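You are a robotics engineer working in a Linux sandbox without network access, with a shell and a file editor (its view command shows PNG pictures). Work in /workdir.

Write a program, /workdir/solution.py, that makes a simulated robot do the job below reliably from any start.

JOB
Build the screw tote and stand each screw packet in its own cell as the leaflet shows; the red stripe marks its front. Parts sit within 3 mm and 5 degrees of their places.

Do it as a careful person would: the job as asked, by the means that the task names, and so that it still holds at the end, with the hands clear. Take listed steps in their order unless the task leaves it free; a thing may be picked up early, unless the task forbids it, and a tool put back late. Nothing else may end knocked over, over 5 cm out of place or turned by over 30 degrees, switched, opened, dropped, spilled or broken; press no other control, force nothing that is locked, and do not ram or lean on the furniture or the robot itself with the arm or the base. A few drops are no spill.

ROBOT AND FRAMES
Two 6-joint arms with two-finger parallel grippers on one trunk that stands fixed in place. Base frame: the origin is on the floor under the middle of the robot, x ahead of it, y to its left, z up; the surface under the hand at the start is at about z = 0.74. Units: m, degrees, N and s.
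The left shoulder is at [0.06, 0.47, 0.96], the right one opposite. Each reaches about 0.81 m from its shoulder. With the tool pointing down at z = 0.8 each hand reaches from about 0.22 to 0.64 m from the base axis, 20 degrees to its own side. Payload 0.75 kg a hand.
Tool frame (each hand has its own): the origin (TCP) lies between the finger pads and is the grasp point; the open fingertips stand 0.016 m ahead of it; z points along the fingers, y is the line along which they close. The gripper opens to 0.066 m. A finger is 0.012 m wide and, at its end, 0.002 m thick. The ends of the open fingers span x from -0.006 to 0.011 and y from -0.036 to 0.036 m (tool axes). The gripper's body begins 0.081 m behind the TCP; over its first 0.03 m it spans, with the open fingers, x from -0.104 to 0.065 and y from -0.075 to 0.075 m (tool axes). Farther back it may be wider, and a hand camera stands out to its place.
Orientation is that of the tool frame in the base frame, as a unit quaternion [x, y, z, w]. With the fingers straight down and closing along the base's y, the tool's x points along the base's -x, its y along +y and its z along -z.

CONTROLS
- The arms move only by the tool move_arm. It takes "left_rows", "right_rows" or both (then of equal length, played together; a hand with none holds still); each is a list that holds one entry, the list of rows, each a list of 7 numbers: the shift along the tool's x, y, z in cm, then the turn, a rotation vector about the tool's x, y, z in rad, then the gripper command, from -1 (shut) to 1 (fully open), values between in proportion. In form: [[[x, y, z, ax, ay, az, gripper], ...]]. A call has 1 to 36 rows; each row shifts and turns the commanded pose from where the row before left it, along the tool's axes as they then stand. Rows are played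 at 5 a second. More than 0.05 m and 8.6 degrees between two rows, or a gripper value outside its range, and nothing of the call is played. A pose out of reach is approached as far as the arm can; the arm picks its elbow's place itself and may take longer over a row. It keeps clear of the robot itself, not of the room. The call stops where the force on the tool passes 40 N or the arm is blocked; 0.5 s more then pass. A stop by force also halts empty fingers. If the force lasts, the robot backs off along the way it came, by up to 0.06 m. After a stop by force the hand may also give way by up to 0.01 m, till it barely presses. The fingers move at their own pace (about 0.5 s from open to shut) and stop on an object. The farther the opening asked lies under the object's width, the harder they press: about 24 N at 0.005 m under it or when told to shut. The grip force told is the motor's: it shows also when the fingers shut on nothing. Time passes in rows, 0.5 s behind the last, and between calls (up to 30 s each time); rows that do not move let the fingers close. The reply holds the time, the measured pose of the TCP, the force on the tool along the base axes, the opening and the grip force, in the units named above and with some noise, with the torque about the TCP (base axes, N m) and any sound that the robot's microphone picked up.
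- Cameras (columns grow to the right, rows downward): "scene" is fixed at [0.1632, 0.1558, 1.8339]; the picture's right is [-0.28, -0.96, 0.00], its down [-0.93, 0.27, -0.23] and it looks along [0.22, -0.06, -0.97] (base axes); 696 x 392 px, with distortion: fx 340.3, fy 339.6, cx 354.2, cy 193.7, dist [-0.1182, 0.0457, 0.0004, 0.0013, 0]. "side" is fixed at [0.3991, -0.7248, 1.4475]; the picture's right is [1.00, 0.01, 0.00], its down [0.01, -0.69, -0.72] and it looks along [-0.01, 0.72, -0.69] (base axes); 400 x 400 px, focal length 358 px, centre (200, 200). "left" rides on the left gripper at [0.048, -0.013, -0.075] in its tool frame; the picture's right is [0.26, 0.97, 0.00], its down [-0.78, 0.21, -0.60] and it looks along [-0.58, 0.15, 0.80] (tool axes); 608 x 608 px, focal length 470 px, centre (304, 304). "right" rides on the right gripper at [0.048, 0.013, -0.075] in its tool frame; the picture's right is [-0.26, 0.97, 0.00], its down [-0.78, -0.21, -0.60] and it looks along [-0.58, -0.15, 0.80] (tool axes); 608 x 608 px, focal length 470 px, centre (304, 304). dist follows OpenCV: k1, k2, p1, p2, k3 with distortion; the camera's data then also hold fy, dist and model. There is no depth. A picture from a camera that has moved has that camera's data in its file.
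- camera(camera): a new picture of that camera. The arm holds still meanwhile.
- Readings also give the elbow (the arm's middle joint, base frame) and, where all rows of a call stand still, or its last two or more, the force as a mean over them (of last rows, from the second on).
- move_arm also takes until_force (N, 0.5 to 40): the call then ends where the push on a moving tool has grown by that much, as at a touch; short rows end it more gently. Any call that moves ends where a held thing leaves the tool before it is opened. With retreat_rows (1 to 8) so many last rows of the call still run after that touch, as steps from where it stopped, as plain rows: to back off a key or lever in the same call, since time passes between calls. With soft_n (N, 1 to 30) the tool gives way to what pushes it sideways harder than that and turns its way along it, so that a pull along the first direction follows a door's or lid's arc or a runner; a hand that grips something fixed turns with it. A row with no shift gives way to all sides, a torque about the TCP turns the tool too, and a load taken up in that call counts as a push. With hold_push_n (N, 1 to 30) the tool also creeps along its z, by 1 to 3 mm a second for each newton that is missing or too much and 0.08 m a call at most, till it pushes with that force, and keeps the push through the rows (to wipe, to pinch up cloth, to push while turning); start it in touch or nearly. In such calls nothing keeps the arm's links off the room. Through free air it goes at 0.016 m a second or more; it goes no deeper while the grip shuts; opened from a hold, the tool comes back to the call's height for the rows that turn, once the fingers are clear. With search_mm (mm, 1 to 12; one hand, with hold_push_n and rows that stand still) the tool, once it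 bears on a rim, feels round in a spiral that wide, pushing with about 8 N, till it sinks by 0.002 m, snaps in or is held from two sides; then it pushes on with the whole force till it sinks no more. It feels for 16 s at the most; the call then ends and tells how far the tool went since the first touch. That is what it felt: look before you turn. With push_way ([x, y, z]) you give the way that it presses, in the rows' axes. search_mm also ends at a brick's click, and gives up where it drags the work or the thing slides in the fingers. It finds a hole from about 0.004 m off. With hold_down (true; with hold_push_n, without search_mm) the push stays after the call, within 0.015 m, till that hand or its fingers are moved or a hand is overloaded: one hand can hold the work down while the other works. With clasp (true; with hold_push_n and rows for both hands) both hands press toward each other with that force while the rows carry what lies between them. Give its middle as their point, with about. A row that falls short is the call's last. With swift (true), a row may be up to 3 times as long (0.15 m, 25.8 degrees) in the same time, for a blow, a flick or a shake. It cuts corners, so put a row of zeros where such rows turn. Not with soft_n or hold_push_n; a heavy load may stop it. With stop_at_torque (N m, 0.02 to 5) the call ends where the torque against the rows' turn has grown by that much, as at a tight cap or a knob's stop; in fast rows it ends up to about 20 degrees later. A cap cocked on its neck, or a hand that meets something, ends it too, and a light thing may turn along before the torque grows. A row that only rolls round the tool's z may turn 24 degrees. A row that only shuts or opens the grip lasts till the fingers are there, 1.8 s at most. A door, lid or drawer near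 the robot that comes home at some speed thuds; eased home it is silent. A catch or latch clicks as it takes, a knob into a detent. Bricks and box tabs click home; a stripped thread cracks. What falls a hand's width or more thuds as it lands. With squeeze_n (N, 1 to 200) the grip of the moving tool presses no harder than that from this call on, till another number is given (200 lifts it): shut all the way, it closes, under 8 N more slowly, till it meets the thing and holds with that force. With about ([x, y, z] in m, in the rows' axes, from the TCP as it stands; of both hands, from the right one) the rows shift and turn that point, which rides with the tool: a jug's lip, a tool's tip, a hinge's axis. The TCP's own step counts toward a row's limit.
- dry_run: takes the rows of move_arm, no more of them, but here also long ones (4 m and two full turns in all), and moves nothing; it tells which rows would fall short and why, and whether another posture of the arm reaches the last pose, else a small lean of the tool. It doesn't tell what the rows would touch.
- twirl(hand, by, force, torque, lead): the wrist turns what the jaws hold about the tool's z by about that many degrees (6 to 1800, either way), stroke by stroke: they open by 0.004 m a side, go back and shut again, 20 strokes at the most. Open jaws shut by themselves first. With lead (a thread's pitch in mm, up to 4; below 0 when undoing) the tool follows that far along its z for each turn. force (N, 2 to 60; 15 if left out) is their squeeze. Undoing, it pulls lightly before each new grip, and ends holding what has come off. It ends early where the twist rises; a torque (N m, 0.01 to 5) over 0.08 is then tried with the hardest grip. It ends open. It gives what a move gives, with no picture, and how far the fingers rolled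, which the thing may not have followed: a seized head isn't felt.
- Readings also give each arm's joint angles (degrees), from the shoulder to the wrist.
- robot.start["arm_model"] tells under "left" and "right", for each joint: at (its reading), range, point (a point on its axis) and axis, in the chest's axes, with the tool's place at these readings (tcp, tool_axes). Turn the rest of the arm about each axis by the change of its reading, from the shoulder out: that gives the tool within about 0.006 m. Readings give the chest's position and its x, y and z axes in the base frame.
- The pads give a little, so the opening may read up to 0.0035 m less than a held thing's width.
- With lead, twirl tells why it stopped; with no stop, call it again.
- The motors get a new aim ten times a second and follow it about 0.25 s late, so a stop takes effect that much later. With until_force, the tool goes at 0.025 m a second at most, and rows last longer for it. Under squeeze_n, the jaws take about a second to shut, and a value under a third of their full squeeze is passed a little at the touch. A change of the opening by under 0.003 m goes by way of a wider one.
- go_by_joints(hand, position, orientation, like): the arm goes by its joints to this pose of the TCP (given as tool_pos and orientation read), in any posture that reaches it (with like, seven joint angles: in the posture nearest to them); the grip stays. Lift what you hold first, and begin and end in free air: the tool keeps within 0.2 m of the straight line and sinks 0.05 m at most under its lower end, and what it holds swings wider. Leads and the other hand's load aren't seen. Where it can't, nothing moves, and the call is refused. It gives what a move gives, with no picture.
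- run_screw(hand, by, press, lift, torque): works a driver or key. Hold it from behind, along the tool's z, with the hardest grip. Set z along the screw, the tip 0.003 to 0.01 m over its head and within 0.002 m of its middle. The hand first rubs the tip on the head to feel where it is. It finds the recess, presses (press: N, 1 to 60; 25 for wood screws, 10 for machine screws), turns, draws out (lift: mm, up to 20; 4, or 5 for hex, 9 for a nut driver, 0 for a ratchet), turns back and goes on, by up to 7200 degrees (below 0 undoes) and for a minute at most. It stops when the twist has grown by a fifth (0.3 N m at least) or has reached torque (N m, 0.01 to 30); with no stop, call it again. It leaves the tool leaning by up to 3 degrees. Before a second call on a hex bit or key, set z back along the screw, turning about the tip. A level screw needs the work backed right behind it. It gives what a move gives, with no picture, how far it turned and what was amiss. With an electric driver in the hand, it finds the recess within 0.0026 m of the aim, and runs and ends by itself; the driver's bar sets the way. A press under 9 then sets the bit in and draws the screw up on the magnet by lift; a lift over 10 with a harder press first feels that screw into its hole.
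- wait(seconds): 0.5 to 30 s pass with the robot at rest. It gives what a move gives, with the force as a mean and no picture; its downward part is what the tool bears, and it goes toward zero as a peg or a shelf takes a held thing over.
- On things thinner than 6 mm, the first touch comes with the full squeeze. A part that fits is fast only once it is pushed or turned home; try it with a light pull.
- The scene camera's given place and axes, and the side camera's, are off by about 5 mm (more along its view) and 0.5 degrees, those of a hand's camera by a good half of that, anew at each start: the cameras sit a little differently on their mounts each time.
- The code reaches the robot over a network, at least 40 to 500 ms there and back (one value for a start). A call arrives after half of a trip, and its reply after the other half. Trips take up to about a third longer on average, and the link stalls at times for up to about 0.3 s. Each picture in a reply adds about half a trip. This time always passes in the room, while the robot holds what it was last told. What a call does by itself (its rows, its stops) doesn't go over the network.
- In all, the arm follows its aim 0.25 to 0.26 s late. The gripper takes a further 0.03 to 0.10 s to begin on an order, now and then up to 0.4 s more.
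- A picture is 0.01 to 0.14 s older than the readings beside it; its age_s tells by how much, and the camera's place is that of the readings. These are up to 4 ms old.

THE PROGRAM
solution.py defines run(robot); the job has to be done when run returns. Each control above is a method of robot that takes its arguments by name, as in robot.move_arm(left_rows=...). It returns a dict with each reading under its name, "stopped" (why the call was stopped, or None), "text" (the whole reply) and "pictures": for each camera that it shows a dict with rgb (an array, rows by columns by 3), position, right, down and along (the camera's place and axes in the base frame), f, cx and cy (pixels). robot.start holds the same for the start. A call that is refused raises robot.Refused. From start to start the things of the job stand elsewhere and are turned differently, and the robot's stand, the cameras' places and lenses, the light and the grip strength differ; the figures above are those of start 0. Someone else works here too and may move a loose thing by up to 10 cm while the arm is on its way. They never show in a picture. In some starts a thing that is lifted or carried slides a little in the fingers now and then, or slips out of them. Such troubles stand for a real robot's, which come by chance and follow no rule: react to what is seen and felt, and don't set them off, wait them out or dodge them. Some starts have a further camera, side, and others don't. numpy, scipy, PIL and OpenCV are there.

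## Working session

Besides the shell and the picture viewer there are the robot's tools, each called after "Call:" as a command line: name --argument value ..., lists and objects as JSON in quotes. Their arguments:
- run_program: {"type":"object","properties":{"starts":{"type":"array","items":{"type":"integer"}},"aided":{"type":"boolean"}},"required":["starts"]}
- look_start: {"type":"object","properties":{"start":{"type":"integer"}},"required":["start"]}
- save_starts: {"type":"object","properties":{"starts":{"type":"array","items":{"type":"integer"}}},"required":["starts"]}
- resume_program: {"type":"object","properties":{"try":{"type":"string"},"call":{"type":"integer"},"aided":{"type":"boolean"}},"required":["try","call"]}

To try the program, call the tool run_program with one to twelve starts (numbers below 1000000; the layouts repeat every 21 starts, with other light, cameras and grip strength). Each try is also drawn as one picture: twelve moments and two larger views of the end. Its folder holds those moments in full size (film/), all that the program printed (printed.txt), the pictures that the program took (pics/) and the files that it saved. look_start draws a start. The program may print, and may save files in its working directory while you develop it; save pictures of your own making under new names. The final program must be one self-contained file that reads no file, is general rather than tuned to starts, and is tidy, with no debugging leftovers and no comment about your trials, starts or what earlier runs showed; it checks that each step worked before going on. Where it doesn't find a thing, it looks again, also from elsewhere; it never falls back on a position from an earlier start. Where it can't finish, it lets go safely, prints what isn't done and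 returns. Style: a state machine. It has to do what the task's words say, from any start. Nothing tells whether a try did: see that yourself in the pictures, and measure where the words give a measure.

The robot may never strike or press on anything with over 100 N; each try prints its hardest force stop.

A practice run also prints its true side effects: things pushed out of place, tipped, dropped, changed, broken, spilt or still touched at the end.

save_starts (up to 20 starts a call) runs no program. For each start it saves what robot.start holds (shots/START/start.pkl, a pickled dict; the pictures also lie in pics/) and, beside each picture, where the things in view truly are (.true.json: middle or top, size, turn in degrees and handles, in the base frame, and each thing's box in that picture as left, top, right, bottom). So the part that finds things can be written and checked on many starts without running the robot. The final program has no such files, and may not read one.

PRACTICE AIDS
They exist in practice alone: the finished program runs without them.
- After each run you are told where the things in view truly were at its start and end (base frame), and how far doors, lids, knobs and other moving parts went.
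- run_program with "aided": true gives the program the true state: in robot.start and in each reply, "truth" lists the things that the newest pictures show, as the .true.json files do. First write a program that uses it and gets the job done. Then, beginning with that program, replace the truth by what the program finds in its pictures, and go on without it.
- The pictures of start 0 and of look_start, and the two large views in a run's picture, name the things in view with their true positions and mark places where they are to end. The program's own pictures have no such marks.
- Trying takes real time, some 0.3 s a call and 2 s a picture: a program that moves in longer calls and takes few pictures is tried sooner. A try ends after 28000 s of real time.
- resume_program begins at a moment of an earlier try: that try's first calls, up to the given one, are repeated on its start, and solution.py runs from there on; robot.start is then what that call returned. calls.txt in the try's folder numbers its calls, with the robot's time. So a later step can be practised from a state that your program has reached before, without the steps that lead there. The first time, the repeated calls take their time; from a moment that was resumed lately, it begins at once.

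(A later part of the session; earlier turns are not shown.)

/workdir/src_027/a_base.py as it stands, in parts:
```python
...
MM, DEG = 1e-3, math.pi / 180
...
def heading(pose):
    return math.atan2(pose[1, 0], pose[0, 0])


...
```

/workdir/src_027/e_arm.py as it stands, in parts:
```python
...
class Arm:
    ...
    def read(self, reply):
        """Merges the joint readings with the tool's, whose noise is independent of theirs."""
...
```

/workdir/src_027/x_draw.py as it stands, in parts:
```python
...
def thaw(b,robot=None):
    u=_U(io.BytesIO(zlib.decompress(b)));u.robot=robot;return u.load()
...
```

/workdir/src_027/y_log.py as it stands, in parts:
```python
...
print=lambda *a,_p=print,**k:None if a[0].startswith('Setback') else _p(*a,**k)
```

View /workdir/runs/027_start100032/film.png

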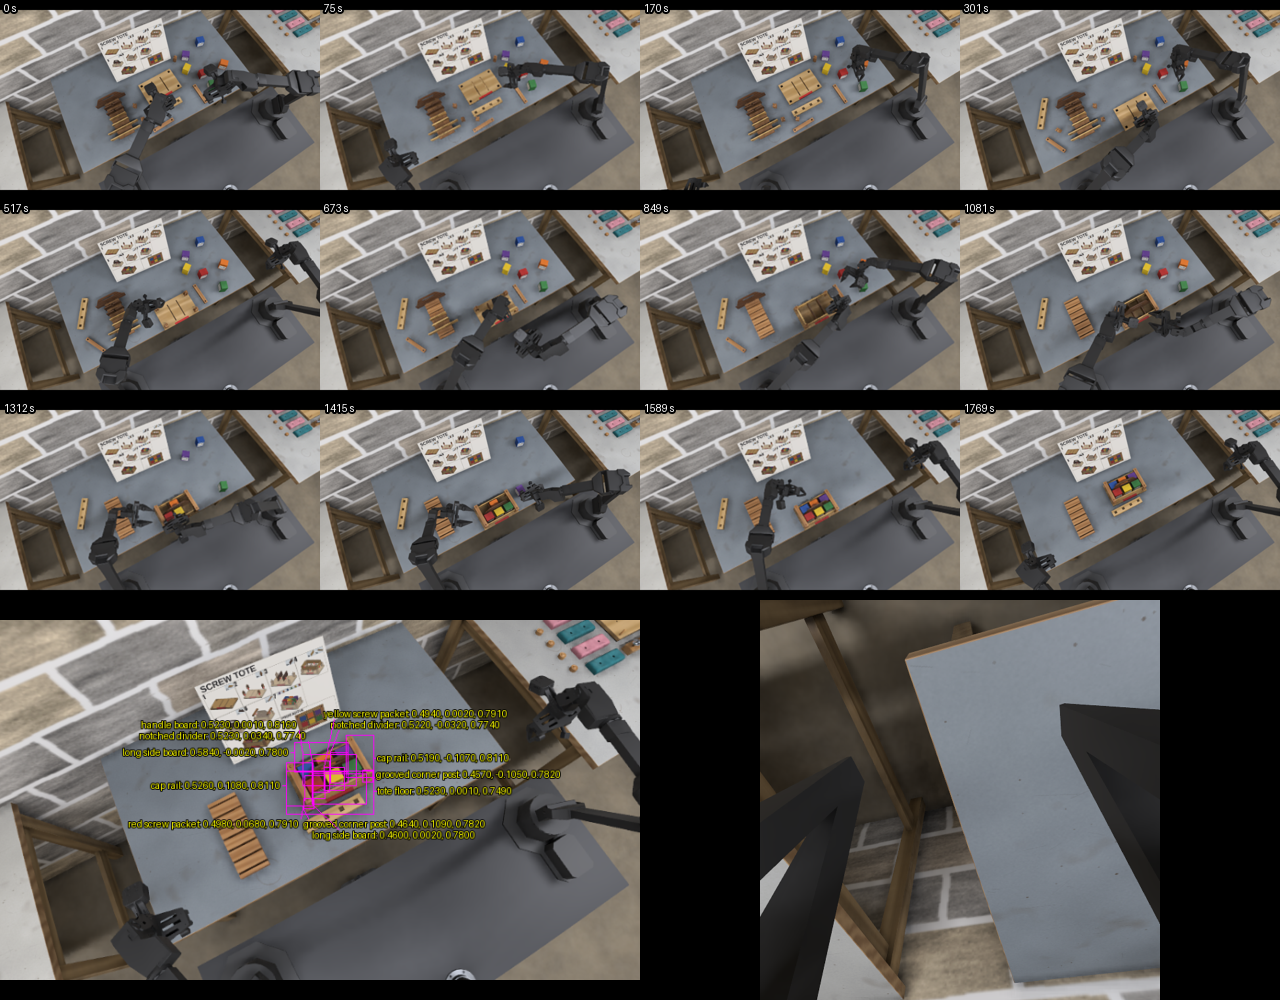

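```bash
cd /workdir && cat > t.py <<'E'
from dev import *
import glob
for run in ('027_start100032','028_start65'):
  last=None
  for f in sorted(glob.glob(f'runs/{run}/s*.snap')):
    j=thaw(open(f,'rb').read())
    h=j.room.holder;o=(round(heading(h.pose)/DEG/5)*5,tuple((h.middle*100).round().astype(int).tolist()))
    if o!=last: print(f[-22:],o,j.holder_home is not None and round(heading(j.holder_home)/DEG))
    last=o
E
python3 t.py; cat src/f_room.py
```

```text
0032/s0001_survey.snap (0, (0, 0, 1)) False
2/s0006_calibrate.snap (-90, (40, 5, 75)) False
/s0040_take_stock.snap (-90, (40, 4, 75)) False
2/s0136_make_room.snap (150, (63, 55, 75)) -90
032/s0956_recover.snap (110, (64, 46, 81)) -90
100032/s0967_pick.snap (-40, (64, 54, 75)) -90
0032/s0985_finish.snap (-90, (40, 4, 75)) -90
rt65/s0001_survey.snap (0, (0, 0, 1)) False
5/s0006_calibrate.snap (90, (40, -5, 75)) False
5/s0210_make_room.snap (150, (48, -58, 75)) 90
# ---------------------------------------------------------------------------------------------
# The room: finding the things and keeping track of them
# ---------------------------------------------------------------------------------------------

WORK_AREA = np.array([[.17, -.75], [.86, .8]])
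BASE_PLATE = (Shape('plate', 'wood').box(200, 620, -100, 0), shift([-.03, 0, .835]))
PEDESTAL = Shape('pedestal', 'wood').box(75, 75, -130, -20)
TABLE, LEAFLET_WIDTH = (.73, 1.3), .42
LEAFLET = functools.reduce(lambda shape, rise: shape.box(220, 100, rise, rise + 50, y=97 + .25 * rise, painted=False),
                           range(0, 300, 50), Shape('leaflet', 'wood'))
NUDGED = [(spread((2, 2, .1), (.1, .1, 1)),), (spread((10, 10, .1), (.1, .1, 6)),)]
GOOD_FIT = .6      # the share of a thing's edge points that must lie on edges in the picture


class Fall:
    """The search for a fallen thing in several pictures at once."""
    CELL, CELLS = .003, 100     # of the map of heights, to each side

    def __init__(self, views, thing, solids):
        self.shape, self.heading = thing.shape, heading(thing.pose)
        self.centre = thing.middle * [1, 1, 0] + TABLE_Z * Z
        self.views = [(view, view.veil(solids)) for view in views]
        self.pixel = np.mean([norm(view.frame.pose[:3, 3] - self.centre) / view.focal[0] for view in views])
        steps, zenith = np.arange(-self.CELLS, self.CELLS + 1) * self.CELL, 50
        free = solids.free_share(self.centre + zenith * Z, self.centre + grid(steps, steps, [0]))
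        self.relief = (TABLE_Z + zenith * (1 - free)).reshape(len(steps), -1).astype(np.float32)
        self.flips = shift(self.shape.middle) @ np.array([IDENTITY, *ANY_WAY_UP]) @ shift(-self.shape.middle)

    def height(self, poses):
        """How far the thing would hover over what lies under it."""
        points = carry(poses, np.vstack([self.shape.edges[some(len(self.shape.edges), 120), 0], self.shape.paint[::3]]))
        cells = (points - self.centre)[..., 1::-1] / self.CELL + self.CELLS
        return (points[..., 2] - sample(self.relief, cells, cv2.INTER_NEAREST)).min(1)

    def guesses(self, attitude, count=4000):
        def scatter(*sizes):
            return RANDOM.normal(size=(count, 3)) * RANDOM.choice(sizes, (count, 1)) * [1, 1, 0]

        poses = shift(self.centre + scatter(.035, .07)) @ turn(scatter(0, .15, .5)) @ about(2, self.heading + scatter(.4, 3)[:, 0])
        poses = poses @ attitude @ shift(-self.shape.middle) @ RANDOM.choice(self.flips, count)
        poses = raised(poses, -self.height(poses))
        fill = np.mean([view.fill(self.shape, poses, veil) for view, veil in self.views], 0)
        return poses[np.argsort(.3 * RANDOM.random(count) - fill)[:count // 6]]

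    def rate(self, poses, blur):
        match = np.mean([view.match(self.shape, poses, veil, blur) for view, veil in self.views], 0)
        return match / (1 + (np.maximum(self.height(poses), 0) / (.008 + blur * self.pixel)) ** 2)

    def shake(self, poses, blur):
        flips = RANDOM.choice(self.flips, len(poses), p=(.85, .05, .05, .05))
        return self.shape.shaken(poses @ flips, blur * self.pixel * RANDOM.choice((.2, .5, 1.3), (len(poses), 6)))

    def search(self):
        blurs = np.geomspace(max(2.5, .1 * self.shape.size / self.pixel), 1.2, 12)
        options = [anneal(np.concatenate([self.guesses(attitude) for _ in range(6)]), self.rate, self.shake, blurs, 1250)
                   for attitude in self.shape.attitudes]
        return max(options, key=lambda option: option[1])


class Room:
    def __init__(self, robot):
        self.robot, self.belief = robot, Belief()
        self.arms = left, right = [Arm(robot, self.belief, side) for side in ('left', 'right')]
        left.other, right.other = right, left
        self.overhead = Frame(self.belief, None, camera_pose(robot.start['pictures']['scene']), spread((5, 5, 10), .5))
        self.floor, self.rack, self.holder = (Thing(self.belief, shape) for shape in (FLOOR, RACK, HOLDER))
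        self.boards = [Thing(self.belief, shape) for shape, _ in RACK_SLOTS]
        self.small = [Thing(self.belief, shape) for shape in (*PACKETS.values(), RAIL, RAIL, POST, POST, POST, POST)]
        self.things = [self.floor, self.rack, self.holder, *self.boards, *self.small]
        self.stands = [Frame(self.belief, self.floor, IDENTITY, spread(1, 1)) for _ in range(3)]    # of earlier pictures
        self.table = np.array([[.35, -.4], [.75, .5]])      # two corners of what is known to be table
        self.leaflet = None     # its shape and pose
        self.phantoms = []      # shapes and poses that a look from close by has disproved
        for board, (_, slot) in zip(self.boards, RACK_SLOTS):
            board.reset(self.rack, slot, spread((.5, .15, .1), .12))

    @property
    def present(self):
        return [thing for thing in self.things if thing.found]

    def family(self, root):
        return [root] + [thing for thing in self.things if thing.parent is root]

    def solids(self, without=()):
        fixed = [BASE_PLATE] + [(PEDESTAL, shift(arm.shoulder)) for arm in self.arms]
        return Solids(fixed + [self.leaflet] * bool(self.leaflet) +
                      [(thing.shape, thing.pose) for thing in self.present if thing not in without])

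    def inside_table(self, points):
        """How far the points lie inside the table's outline."""
        return np.minimum(points[..., :2] - self.table[0], self.table[1] - points[..., :2]).min(-1)

    def view(self, picture, frame):
        view = View(picture, frame)
        for arm in self.arms:
            own = frame is arm.camera
            margin = int(7 + 4 * arm.camera.doubt(arm.tool)[:3].max() / MM) if own else 1 + 3 * bool(frame.parent)
            for side, levels in itertools.product((-1, 1), itertools.pairwise(FINGER[:, 0])):
                corners = np.vstack([finger_section(z, side, arm.width) for z in levels])
                view.cover(carry(arm.tool.pose, corners), margin)
            if not own:
                middles, radii = arm.balls(arm.joints, arm.width)
                view.cover_balls(middles[radii > .012], radii[radii > .012])
        points = grid(np.arange(.2, .85, .015), np.arange(-.6, .7, .015), [TABLE_Z])
        points = points[(self.inside_table(points) > .01) & view.shows(view.pixels(points))]
        points = points[some(len(points), 500)]
        view.balance(points[~self.solids().hide(frame.pose[:3, 3], points)])
        return view

    def overview(self):
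        return self.view(self.robot.camera(camera='scene')['pictures']['scene'], self.overhead)

    def look(self, *arms):
        pictures = [arm.photograph() for arm in arms]
        return [self.view(picture, arm.camera) for picture, arm in zip(pictures, arms)]

    def map_table(self, view):
        """Finds the table's rims and the leaflet's foot in the overhead picture."""
        def step(points, way, low, high):
            ahead, behind = view.pixels(points + way), view.pixels(points - way)
            bright, dark = (np.clip(view.image[view.index(pixels)][..., 2], low, high) for pixels in (ahead, behind))
            return np.mean(np.clip(bright - dark, -.08, .08) * view.shows(ahead) * view.shows(behind), axis=-1)

        xs, ys = np.arange(.19, .42, .004), np.arange(-.2, .3, .004)
        front = xs[step(xs[:, None, None] * X + grid([0], np.arange(-.4, .5, .01), [TABLE_Z]), .006 * X, .1, .45).argmax()]
        rims = ys[:, None, None] * Y + grid(front + np.arange(.03, .68, .01), [0], [TABLE_Z])
        middle = ys[sum(step(rims + side * TABLE[1] / 2 * Y, -side * .006 * Y, .1, .45) for side in (-1, 1)).argmax()]
        self.table = np.array([[front, middle - TABLE[1] / 2], [front + TABLE[0], middle + TABLE[1] / 2]])

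        def rate(poses, blur):
            foot = carry(poses, grid(np.linspace(-1, 1, 60) * LEAFLET_WIDTH / 2, [0], [0]))
            return sum(step(foot, way * poses[:, None, :3, 1], .56, .7) for way in (blur, blur, .02, .05)) / 4

        def shake(poses, blur):
            return poses @ motion(RANDOM.normal(size=(len(poses), 6)) * blur * [2, .5, 0, 0, 0, 3])

        places = grid(front + np.arange(.25, .65, .02), middle + np.arange(-.3, .3, .04), np.arange(-20, 21, 5) * DEG)
        guesses = shift(places * [1, 1, 0] + TABLE_Z * Z) @ about(2, places[:, 2] - math.pi / 2)
        pose, score = anneal(guesses, rate, shake, (.025, .015, .01, .006, .004), 750)
        if score < .03:
            raise Trouble('the leaflet is not in view')
        self.leaflet = LEAFLET, pose

    def taken(self, view, without):
        """The pixels that show known things."""
        mask = np.zeros_like(view.covered)
        known = [(thing.shape, thing.pose) for thing in self.present if thing not in without]
        for shape, pose in known + self.phantoms * (view.frame is self.overhead):
            for corners in carry(pose, shape.corners).reshape(-1, 8, 3):
                view.cover(corners, 1, mask)
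        return mask

    def looks(self, view, thing):
        """The shape of a thing with all that sits on it."""
        group = self.family(thing)
        if len(group) == 1:
            return thing.shape
        whole, inward = Shape(thing.shape.kind, 'wood'), inverse(thing.pose)
        eye = carry(inward, view.frame.pose[:3, 3]) if thing.found or thing.astray else Z
        for part in group:
            others = Solids((other.shape, inward @ other.pose) for other in group if other is not part)
            whole.add(part.shape, inward @ part.pose, functools.partial(others.hide, eye))
        return whole

    def spot(self, view, shape, taken, attitude, level=TABLE_Z, near=None, count=2500):
        """The best pose of a shape that rests on a level, anywhere or near a point, and its score."""
        free = (view.tint(shape.tint) & ((taken | view.covered) == 0)).astype(np.uint8)
        depth = cv2.distanceTransform(free, cv2.DIST_L2, 3)
        pixels = np.argwhere(depth > 1.2)
        if len(pixels) < 4:
            return IDENTITY, 0
        pixels = pixels[RANDOM.integers(len(pixels), size=20000)]
        points = view.ground(pixels[:, ::-1], level - rotate(attitude, shape.corners - shape.middle)[:, 2].min())
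        keep = self.inside_table(points) > .008 if near is None else norm((points - near)[:, :2], axis=1) < shape.size
        keep &= (points[:, :2] > WORK_AREA[0]).all(1) & (points[:, :2] < WORK_AREA[1]).all(1)
        chosen = np.flatnonzero(keep)[:2 * count]
        chosen = chosen[~Solids([self.leaflet]).hide(view.frame.pose[:3, 3], points[chosen])]
        if not len(chosen):
            return IDENTITY, 0
        chosen = np.resize(chosen, count)
        guesses = shape.resting(about(2, RANDOM.uniform(0, 2 * math.pi, count)) @ attitude, points[chosen], level)
        return view.search(shape, guesses, taken)

    def sight(self, view, thing, near=None):
        """The best pose of a thing on the table, in the holder or in the rack, and its score."""
        shape, taken = self.looks(view, thing), self.taken(view, self.family(thing))
        options = [self.spot(view, shape, taken, attitude, near=near)
                   for attitude in (shape.attitudes if thing.astray else [IDENTITY])]
        for host, places in ((self.holder, HOLDER_SLOTS), (self.rack, RACK_SLOTS)):
            poses = [host.pose @ local for kind, local in places if kind is shape and host.found]
            poses = [pose for pose in poses if near is None or norm((pose[:3, 3] - near)[:2]) < .6 * shape.size]
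            if poses:
                options.append(view.search(shape, np.array(poses), self.taken(view, [thing, host]), count=200))
        return max(options, key=lambda option: option[1])

    def adopt(self, view, thing, pose):
        """Believes that the thing is where the picture shows it."""
        pose = thing.shape.nearest(pose, thing.pose)
        thing.reset(None, pose, spread(.1, .1))
        thing.loosen(spread((40, 40, 0), (0, 0, 20)), shift(thing.middle))
        pixel = norm(pose[:3, 3] - view.frame.pose[:3, 3]) / view.focal[0]
        error = 1.2 * pixel + MM
        thing.pin(view.frame, pose, [error, error, 1, 1, 1, 2 * error / thing.shape.size], shift(thing.middle))
        thing.found, thing.checked = True, False
        thing.facing[:] = 0

    def discover(self, view, thing):
        """Looks for a thing whose place is not known."""
        pose, score = self.sight(view, thing)
        if score > .4:
            self.adopt(view, thing, pose)
            for board in self.family(thing)[1:]:
                board.found = board.checked = True
        return thing.found

    def lose(self, thing):
        self.phantoms += [(thing.shape, thing.pose)] * (thing.parent is None and thing not in (self.floor, self.rack))
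        thing.attach(None)
        thing.found, thing.checked, thing.astray = False, False, True

    def review(self):
        """Looks from overhead whether the loose things are still where they were."""
        view = self.overview()
        for thing in self.present:
            if thing.parent is None and len(self.family(thing)) == 1 and thing is not self.rack:
                shown, tinted = view.painted(thing, self.solids([thing]))
                if shown > .8 and tinted < .3:
                    thing.checked = False
                    self.discover(view, thing)

    def examine(self, view, thing):
        """Settles from close by how a thing stands that has been seen from afar."""
        if thing.may_lean:
            return False
        pose, score = self.sight(view, thing, thing.middle)
        if score > .3:
            self.adopt(view, thing, pose)
            thing.checked = self.follow(view, [thing]).quality > GOOD_FIT
        return thing.checked

    def follow(self, view, things, slacks=()):
        """Fits things to a picture, allowing ever larger moves of the first if they do not fit well."""
        fit, cov = Fit(view, things, self.present), self.belief.cov
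        for slack in slacks:
            if fit.quality < .85:
                self.belief.cov = cov.copy()
                things[0].loosen(*slack)
                wider = Fit(view, things, self.present)
                if wider.merit > max(fit.merit + .1, GOOD_FIT):
                    fit, cov = wider, self.belief.cov
                self.belief.cov = cov
        if fit.quality > GOOD_FIT:
            fit.accept()
            if view.frame.parent and not things[0].seat:
                self.vote(view, things[0])
        return fit

    def vote(self, view, thing):
        """Gathers evidence of which way a post's grooves face, or which end of a packet bears the label."""
        facings = np.array(thing.shape.facings)
        if len(facings) == 1:
            return
        solids, eye = Solids.of(self.present), view.frame.pose[:3, 3]
        marks = np.zeros(len(facings))
        for i, pose in enumerate(thing.pose @ facings):
            side = rotate(pose, Y) @ unit(eye - thing.middle)
            if thing.shape is POST:
                marks[i] = view.groove(pose, solids)
            elif abs(side) > .25:
                points = carry(pose, grid(range(-20, 21, 4), [math.copysign(21, side)], range(11, 18, 2)) * MM)
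                pixels = view.pixels(points)
                at = view.index(pixels[view.shows(pixels) & ~solids.hide(eye, points)])
                marks[i] = (1 - 2.0 * view.tint(thing.shape.tint)[at]).sum() / 25
        thing.facing += marks + np.roll(marks, -1) if thing.shape is POST else marks
        best = thing.facing.argmax()
        if best:
            thing.relabel(facings[best])
            thing.facing = np.roll(thing.facing, -best)

    def confirm(self, view, thing):
        """Whether a hand's picture shows the thing about where it is believed to be."""
        if thing.checked or thing.shape.size > .06:
            thing.loosen(spread(.3, .3))
            slacks = [(spread((size, size, .1), (.1, .1, size / thing.shape.size / 15)), shift(thing.middle)) for size in (2, 8)]
            thing.checked = self.follow(view, self.family(thing), slacks).quality > GOOD_FIT
        return thing.checked or thing.parent is None and self.examine(view, thing)

    def agreement(self, views, thing):
        """Fits a thing to several pictures, and says how well it suits them all."""
        fits = [self.follow(view, [thing]) for view in views]
        return (sum(fit.count * fit.quality for fit in fits) + 15) / (sum(fit.count for fit in fits) + 20)

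    def audit(self, views, thing):
        """Settles how a part lies on the tote: in its seat, or as one of the pictures suggests if that
        suits all of them clearly better. Says whether the part is there at all."""
        loose = thing.shape.kind == 'packet'
        if not loose and sum(len(view.visible(thing.shape, thing.pose, self.solids())) > 12 for view in views) < 2:
            return True
        play = spread((.7, .7, .1), (.3, .3, 1)) if loose else spread((.5, .5, .3), 1)
        slacks = [spread((size, size, .1), (.3, .3, size)) if loose else spread((.5, .5, 2 * size), (1, size, 1))
                  for size in (2, 4)]

        def rate(local):
            thing.reset(self.floor, local, play)
            return self.agreement(views, thing)

        options = [(rate(thing.seat.local) + (.02 if loose else .15), thing.seat.local)]
        for view, slack in itertools.product(views, slacks * int(options[0][0] < .9)):
            thing.reset(self.floor, thing.seat.local, slack)
            if self.follow(view, [thing]).quality > GOOD_FIT:
                local = thing.local
                options.append((rate(local), local))
        return rate(max(options, key=lambda option: option[0])[1]) > .25

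    def locate(self, views, thing):
        """Settles how a thing lies that has fallen near its last place, on whatever it may lean."""
        last = thing.pose
        pose, score = Fall(views, thing, self.solids([thing])).search()
        thing.reset(None, pose, spread(1, 1.5))
        thing.facing[:] = 0
        thing.checked = score > .3 and self.agreement(views, thing) > GOOD_FIT
        if not thing.checked:
            thing.reset(None, last, spread(1, 1))
        elif np.abs(carry(thing.pose - self.settled(thing), thing.shape.corners)).max() < 3 * MM:
            self.rest(thing)
            self.agreement(views, thing)

    @staticmethod
    def settled(thing):
        """The nearest pose in which the thing rests on the table."""
        flat = level(thing.pose)
        return thing.shape.resting(about(2, heading(thing.pose @ inverse(flat))) @ flat, thing.middle)

    def rest(self, thing):
        """Believes that a thing has come to rest on the table."""
        thing.reset(None, self.settled(thing), spread(.1, .1))
        thing.loosen(spread((2, 2, 0), (0, 0, 2)), shift(thing.middle))

    def track(self, view, without=()):
        """Updates all that shows well in a hand's picture."""
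        eye = view.frame.pose[:3, 3]
        for thing in self.present:
            if thing.parent is None and thing not in without and norm(thing.middle - eye) < .3 + 2 * thing.shape.size:
                group = self.family(thing)
                shown, _ = view.painted(thing, Solids.of(t for t in self.present if t not in group))
                if thing in (self.floor, self.rack):
                    if shown > .15:
                        thing.checked |= self.follow(view, group).quality > GOOD_FIT
                elif shown > .6 and thing.checked:
                    self.follow(view, [thing])
                elif shown > .9 and view.frame.doubt()[3:].max() < .7 * DEG:
                    self.examine(view, thing)
```

```bash
cd /workdir && cat src/e_arm.py
```

```text
# ---------------------------------------------------------------------------------------------
# The arms
# ---------------------------------------------------------------------------------------------

UPPER_ARM, FOREARM, HAND = np.array([.05955, 0, .3]), .3, .1997
JOINT_AXES = (2, 1, 1, 0, 1, 0)
LINKS = (IDENTITY, shift(UPPER_ARM) @ about(1, -math.pi / 2), shift(FOREARM * X), IDENTITY, IDENTITY,
         shift(HAND * X) @ about(1, math.pi / 2))
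LOWEST, HIGHEST = np.array([[-165, -60, 30, -166, 12, -166], [165, 69, 160, 166, 119, 166]]) * DEG
OPEN = .066
FINGERTIP = np.array([2.9, 0, 16]) * MM
CAMERA_MOUNTS = {'left': motion(np.array([.04828, -.01274, -.07438, -.5445, -.4188, 1.2634])),
                 'right': motion(np.array([.04837, .01282, -.07484, -.4492, -.5831, 1.7600]))}
# A finger's sections in mm: z, its inner and outer face, and its two rims.
FINGER = np.array([[16, 0, 1.5, -2.1, 7.9], [-30, 5, 22, -20, 17], [-41, 6.2, 25, -24, 22], [-50, 7, 26, -28, 30],
                   [-61, 7.5, 26, -30, 30], [-72, 7.5, 26, -21, 20]])
# Balls that hold the rest of the hand: x, y, z and radius in mm.
HAND_BALLS = np.array([*[(x, y, -85, 14) for x in (-9, 9) for y in range(-68, 69, 17)],
                       (52, -12, -86, 23), (52, 12, -86, 23), (30, 0, -105, 25), (-88, -11, -117, 22),
                       (-88, 11, -117, 22), (-52, 0, -122, 28), (0, 0, -125, 42), (0, 0, -160, 44), (0, 0, -200, 48)]) * MM


def chain(joints):
    """The frames of the six joints and of the tool, from the shoulder."""
    frames = [np.broadcast_to(IDENTITY, joints.shape[:-1] + (4, 4))]
    for i, (axis, link) in enumerate(zip(JOINT_AXES, LINKS)):
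        frames.append(frames[-1] @ about(axis, joints[..., i]) @ link)
    return frames


def unchain(pose):
    """The joint angles for a tool pose; the arm is stretched toward one that is out of reach."""
    wrist = pose[..., :3, 3] - HAND * pose[..., :3, 2]
    span, upper = np.clip(norm(wrist, axis=-1), .05, .603), norm(UPPER_ARM)
    waist, rise = np.arctan2(wrist[..., 1], wrist[..., 0]), np.arcsin(unit(wrist)[..., 2])
    shoulder = math.atan2(UPPER_ARM[2], UPPER_ARM[0]) - rise
    shoulder -= np.arccos((upper ** 2 + span ** 2 - FOREARM ** 2) / (2 * upper * span))
    pitch = np.arccos((FOREARM ** 2 + span ** 2 - upper ** 2) / (2 * FOREARM * span)) - rise
    rest = about(1, -pitch) @ about(2, -waist) @ pose @ about(1, -math.pi / 2)
    return np.stack([waist, shoulder, pitch + math.pi / 2 - shoulder, np.arctan2(rest[..., 1, 0], -rest[..., 2, 0]),
                     np.arccos(np.clip(rest[..., 0, 0], -1, 1)), np.arctan2(rest[..., 0, 1], rest[..., 0, 2])], -1)


def twists(frames):
    """The motion that each joint gives to everything beyond it."""
    axes = np.array([frame[:3, axis] for frame, axis in zip(frames, JOINT_AXES)])
    return np.c_[np.cross([frame[:3, 3] for frame in frames[:6]], axes), axes].T


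def burden(joints):
    """The torque of the arm's own weight at each joint."""
    frames = chain(joints)
    torque, moves = np.zeros(6), twists(frames)
    for link, point, mass in ((2, (-.075, 0, .04), .8), (3, (-.115, 0, 0), .73), (6, (-.02, 0, -.1), .7)):
        lift = moves[2] + np.cross(moves[3:].T, carry(frames[link], np.array(point)))[:, 2]
        torque[:link] -= 9.81 * mass * lift[:link]
    return torque


def finger_section(z, side, width):
    inner, outer, left, right = (np.interp(-z, -FINGER[:, 0], column) for column in FINGER.T[1:])
    return (grid((left, right), (inner, outer), [z]) * MM + width / 2 * Y) * [1, side, 1]


@functools.lru_cache(maxsize=256)
def hand_balls(width):
    balls = []
    for side, z in itertools.product((-1, 1), (15.3, 13, 10, 6, 1, -5, -12, -20, -29, -38, -47, -57, -66)):
        corners = finger_section(z, side, width)
        low, high = corners.min(0), corners.max(0)
        radius = (high[1] - low[1]) / 2
        balls += [(x, low[1] + radius, low[2], radius) for x in np.linspace(low[0] + radius, high[0] - radius, 3)]
    return np.vstack([balls, HAND_BALLS])


class Stopped(Trouble):
    """The robot ended a move early."""


class Arm:
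    """An arm whose true pose differs from its readings, and whose joints stick within a dead band."""
    DRIFT = spread(.35, .08)

    def __init__(self, robot, belief, side):
        self.robot, self.belief, self.side = robot, belief, side
        self.outward = 1 if side == 'left' else -1
        self.signs = np.array([-self.outward, 1, 1, -self.outward, 1, -self.outward])
        self.shoulder = np.array([.06, .47 * self.outward, .96])
        self.base = Frame(belief, None, shift(self.shoulder), spread((6, 6, 4), .35))
        self.zeros = belief.add(np.array([1.2, .7, .7, 3, 2.5, 3.5]) * DEG)
        self.sag = belief.add(np.array([.01, .05, .12, .3, .3, 1.5]) * DEG)
        self.drift = Frame(belief, self, IDENTITY, self.DRIFT)
        self.tool = Frame(belief, self.drift, IDENTITY, self.DRIFT)
        self.camera = Frame(belief, self.tool, CAMERA_MOUNTS[side], spread(3.3, .3))
        self.other = self.held = self.joints = self.command = None
        self.claims = []    # joint angles that the other arm has to leave room for
        self.grip = OPEN
        self.bias = np.zeros((2, 6))    # learnt: where each joint stops, going down and going up
        self.read(robot.start)

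    @property
    def error(self):
        return self.belief.mean[self.zeros] + self.belief.mean[self.sag] * self.torque

    @property
    def pose(self):
        return self.base.pose @ chain(self.joints + self.error)[-1]

    def jacobian(self):
        out, moves = self.base.jacobian(), adjoint(self.base.pose) @ twists(chain(self.joints + self.error))
        out[:, self.zeros], out[:, self.sag] = moves, moves * self.torque
        return out

    def tool_at(self, joints):
        return self.base.pose @ chain(joints + self.error)[-1] @ self.drift.local @ self.tool.local

    def solve(self, poses):
        """The readings that put the tool at these poses."""
        return unchain(inverse(self.base.pose) @ poses @ inverse(self.drift.local @ self.tool.local)) - self.error

    @staticmethod
    def leeway(joints):
        """How far the joints are inside their ranges; below zero the pose is out of reach."""
        return np.minimum(joints - LOWEST, HIGHEST - joints).min(-1)

    def balls(self, joints, width, told=False):
        """The middles and radii of balls that hold the hand and the arm, truly or as the readings tell."""
        frames, base = (chain(joints), shift(self.shoulder)) if told else (chain(joints + self.error), self.base.pose)
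        steps, hand = np.linspace(0, 1, 7)[:-1, None], hand_balls(round(width, 4))
        tool = base @ frames[6] @ self.drift.local @ self.tool.local
        middles = [carry(tool, hand[:, :3]), carry(base @ frames[3], (steps - 1) * FOREARM * X),
                   carry(base @ frames[2], (1 - steps) * [-UPPER_ARM[2], 0, UPPER_ARM[0]])[..., 3:, :]]
        return np.concatenate(middles, -2), np.r_[hand[:, 3], [.045] * 9]

    def note(self, joints, sigmas):
        moved = 0 if self.joints is None else norm(joints - self.joints)
        self.joints, self.torque = joints, burden(joints)
        self.belief.fade(self.drift.slot, math.exp(-moved / 1.5), self.DRIFT)
        self.belief.fade(self.tool.slot, 0, sigmas)

    def read(self, reply):
        """Merges the joint readings with the tool's, whose noise is independent of theirs."""
        self.angles = list(reply[f'{self.side}_joint angles'])
        joints = np.delete(self.angles, 2) * DEG * self.signs
        told = shift(reply[f'{self.side}_tool_pos'])
        told[:3, :3] = Rotation.from_quat(reply[f'{self.side}_orientation']).as_matrix()
        frames, sigmas = chain(joints), spread(.3, .115)
        tool = shift(self.shoulder) @ frames[-1]
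        slopes = np.vstack([adjoint(inverse(frames[-1])) @ twists(frames) / sigmas[:, None], np.eye(6) / (.06 * DEG)])
        self.note(joints + np.linalg.lstsq(slopes, np.r_[offset(tool, told) / sigmas, np.zeros(6)], None)[0],
                  spread(.27, .06))
        self.width = reply[f'{self.side}_width']

    def photograph(self):
        """A picture; its camera data tell the joints more finely than the readings do."""
        picture = self.robot.camera(camera=self.side)['pictures'][self.side]
        joints = unchain(shift(-self.shoulder) @ camera_pose(picture) @ inverse(CAMERA_MOUNTS[self.side]))
        if np.abs(joints - self.joints).max() < 10 * DEG:
            self.note(joints, spread(.05, .015))
        return picture

    def band(self, joints):
        """How far each joint ends from its command, after going down and after going up."""
        load = burden(joints)[1]
        middle = np.array([0, -.1 + .235 * load, .25, 0, .1, 0]) * DEG
        half = np.array([.15, .42 + .118 * load, .45, .25, .25, .15]) * DEG
        return middle + np.array([half, -half]) + self.bias

    def neutral(self, joints):
        return joints - self.band(joints).mean(0)

    def sync(self):
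        """Gives the arm a known command that leaves it where it is; rows only add to the last one."""
        joints = self.neutral(self.joints)
        pose = shift(self.shoulder) @ chain(joints)[-1]
        self.command = self.joints
        with contextlib.suppress(self.robot.Refused):
            self.read(self.robot.go_by_joints(hand=self.side, position=pose[:3, 3].tolist(), like=self.angles,
                                              orientation=Rotation.from_matrix(pose[:3, :3]).as_quat().tolist()))
            self.command = joints

    def send(self, commands):
        """Plays joint commands as rows of the tool."""
        if self.command is None:
            self.sync()
        points, self.lesson = [self.command], None
        for goal in commands:
            step = offset(chain(points[-1])[-1], chain(goal)[-1])
            points.extend(np.linspace(points[-1], goal, 2 + int(max(norm(step[:3]) / .046, norm(step[3:]) / .142)))[1:])
        poses = chain(np.array(points))[-1]
        rows = np.c_[offset(poses[:-1], poses[1:]) * [100, 100, 100, 1, 1, 1],
                     np.full(len(poses) - 1, np.clip(2 * self.grip / OPEN - 1, -1, 1))].tolist()
        for first in range(0, len(rows), 36):
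            self.command = None
            reply = self.robot.move_arm(**{f'{self.side}_rows': [rows[first:first + 36]]})
            self.read(reply)
            self.other.read(reply)
            if reply['stopped'] or 'out of reach' in reply['text']:
                raise Stopped(f'the {self.side} arm stopped: {reply["stopped"] or "out of reach"}')
        self.command = points[-1]

    def commands(self, path):
        """The commands that lead the joints along a path, across their dead bands."""
        out, at, way = [], self.joints, np.zeros(6)
        for joints in path:
            moving = np.abs(joints - at) > .012 * DEG
            way, at = np.where(moving, np.sign(joints - at), way), np.where(moving, joints, at)
            down, up = self.band(joints)
            out.append(joints - (down * (1 - way) + up * (1 + way)) / 2)
        return out, way

    def follow(self, path, free=True):
        """Moves along a path and ends in the middle of the dead band, where the arm does not creep."""
        commands, way = self.commands(path)
        self.send(commands + [commands[-1], self.neutral(path[-1])])
        self.bias += .4 * free * np.clip(self.joints - path[-1], -.6 * DEG, .6 * DEG) * [way < 0, way > 0]
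        self.bias = np.clip(self.bias, -.7 * DEG, .7 * DEG)

    def line(self, pose, step, start):
        """The joints along a straight line to a tool pose."""
        whole = offset(start, pose)
        count = 1 + int((norm(whole[:3]) + .1 * norm(whole[3:])) / step)
        path = self.solve(start @ motion(np.linspace(0, 1, count + 1)[1:, None] * whole))
        if self.leeway(path).min() < -7 * DEG or np.abs(np.diff(path, axis=0)).max(initial=0) > 45 * DEG:
            raise Trouble(f'the {self.side} arm cannot follow a line there')
        return path

    def glide(self, *poses, step=.012, free=True):
        starts = [self.tool.pose, *poses]
        self.follow(np.concatenate([self.line(end, step, start) for start, end in zip(starts, poses)]), free)

    def settle(self, pose, within=.8 * MM):
        for patience in (1, 1, 1.3, 2, 3):
            if norm(offset(self.tool.pose, pose)[:3] * [1, 1, .7]) > within * patience:
                self.glide(pose)

    def set_grip(self, width):
        if width != self.grip:
            self.grip = width
            self.send([self.neutral(self.joints)] * 2)


def camera_pose(picture):
    pose = shift(picture['position'])
    pose[:3, :3] = Rotation.from_matrix(np.array([picture[k] for k in ('right', 'down', 'along')]).T).as_matrix()
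    return pose
```

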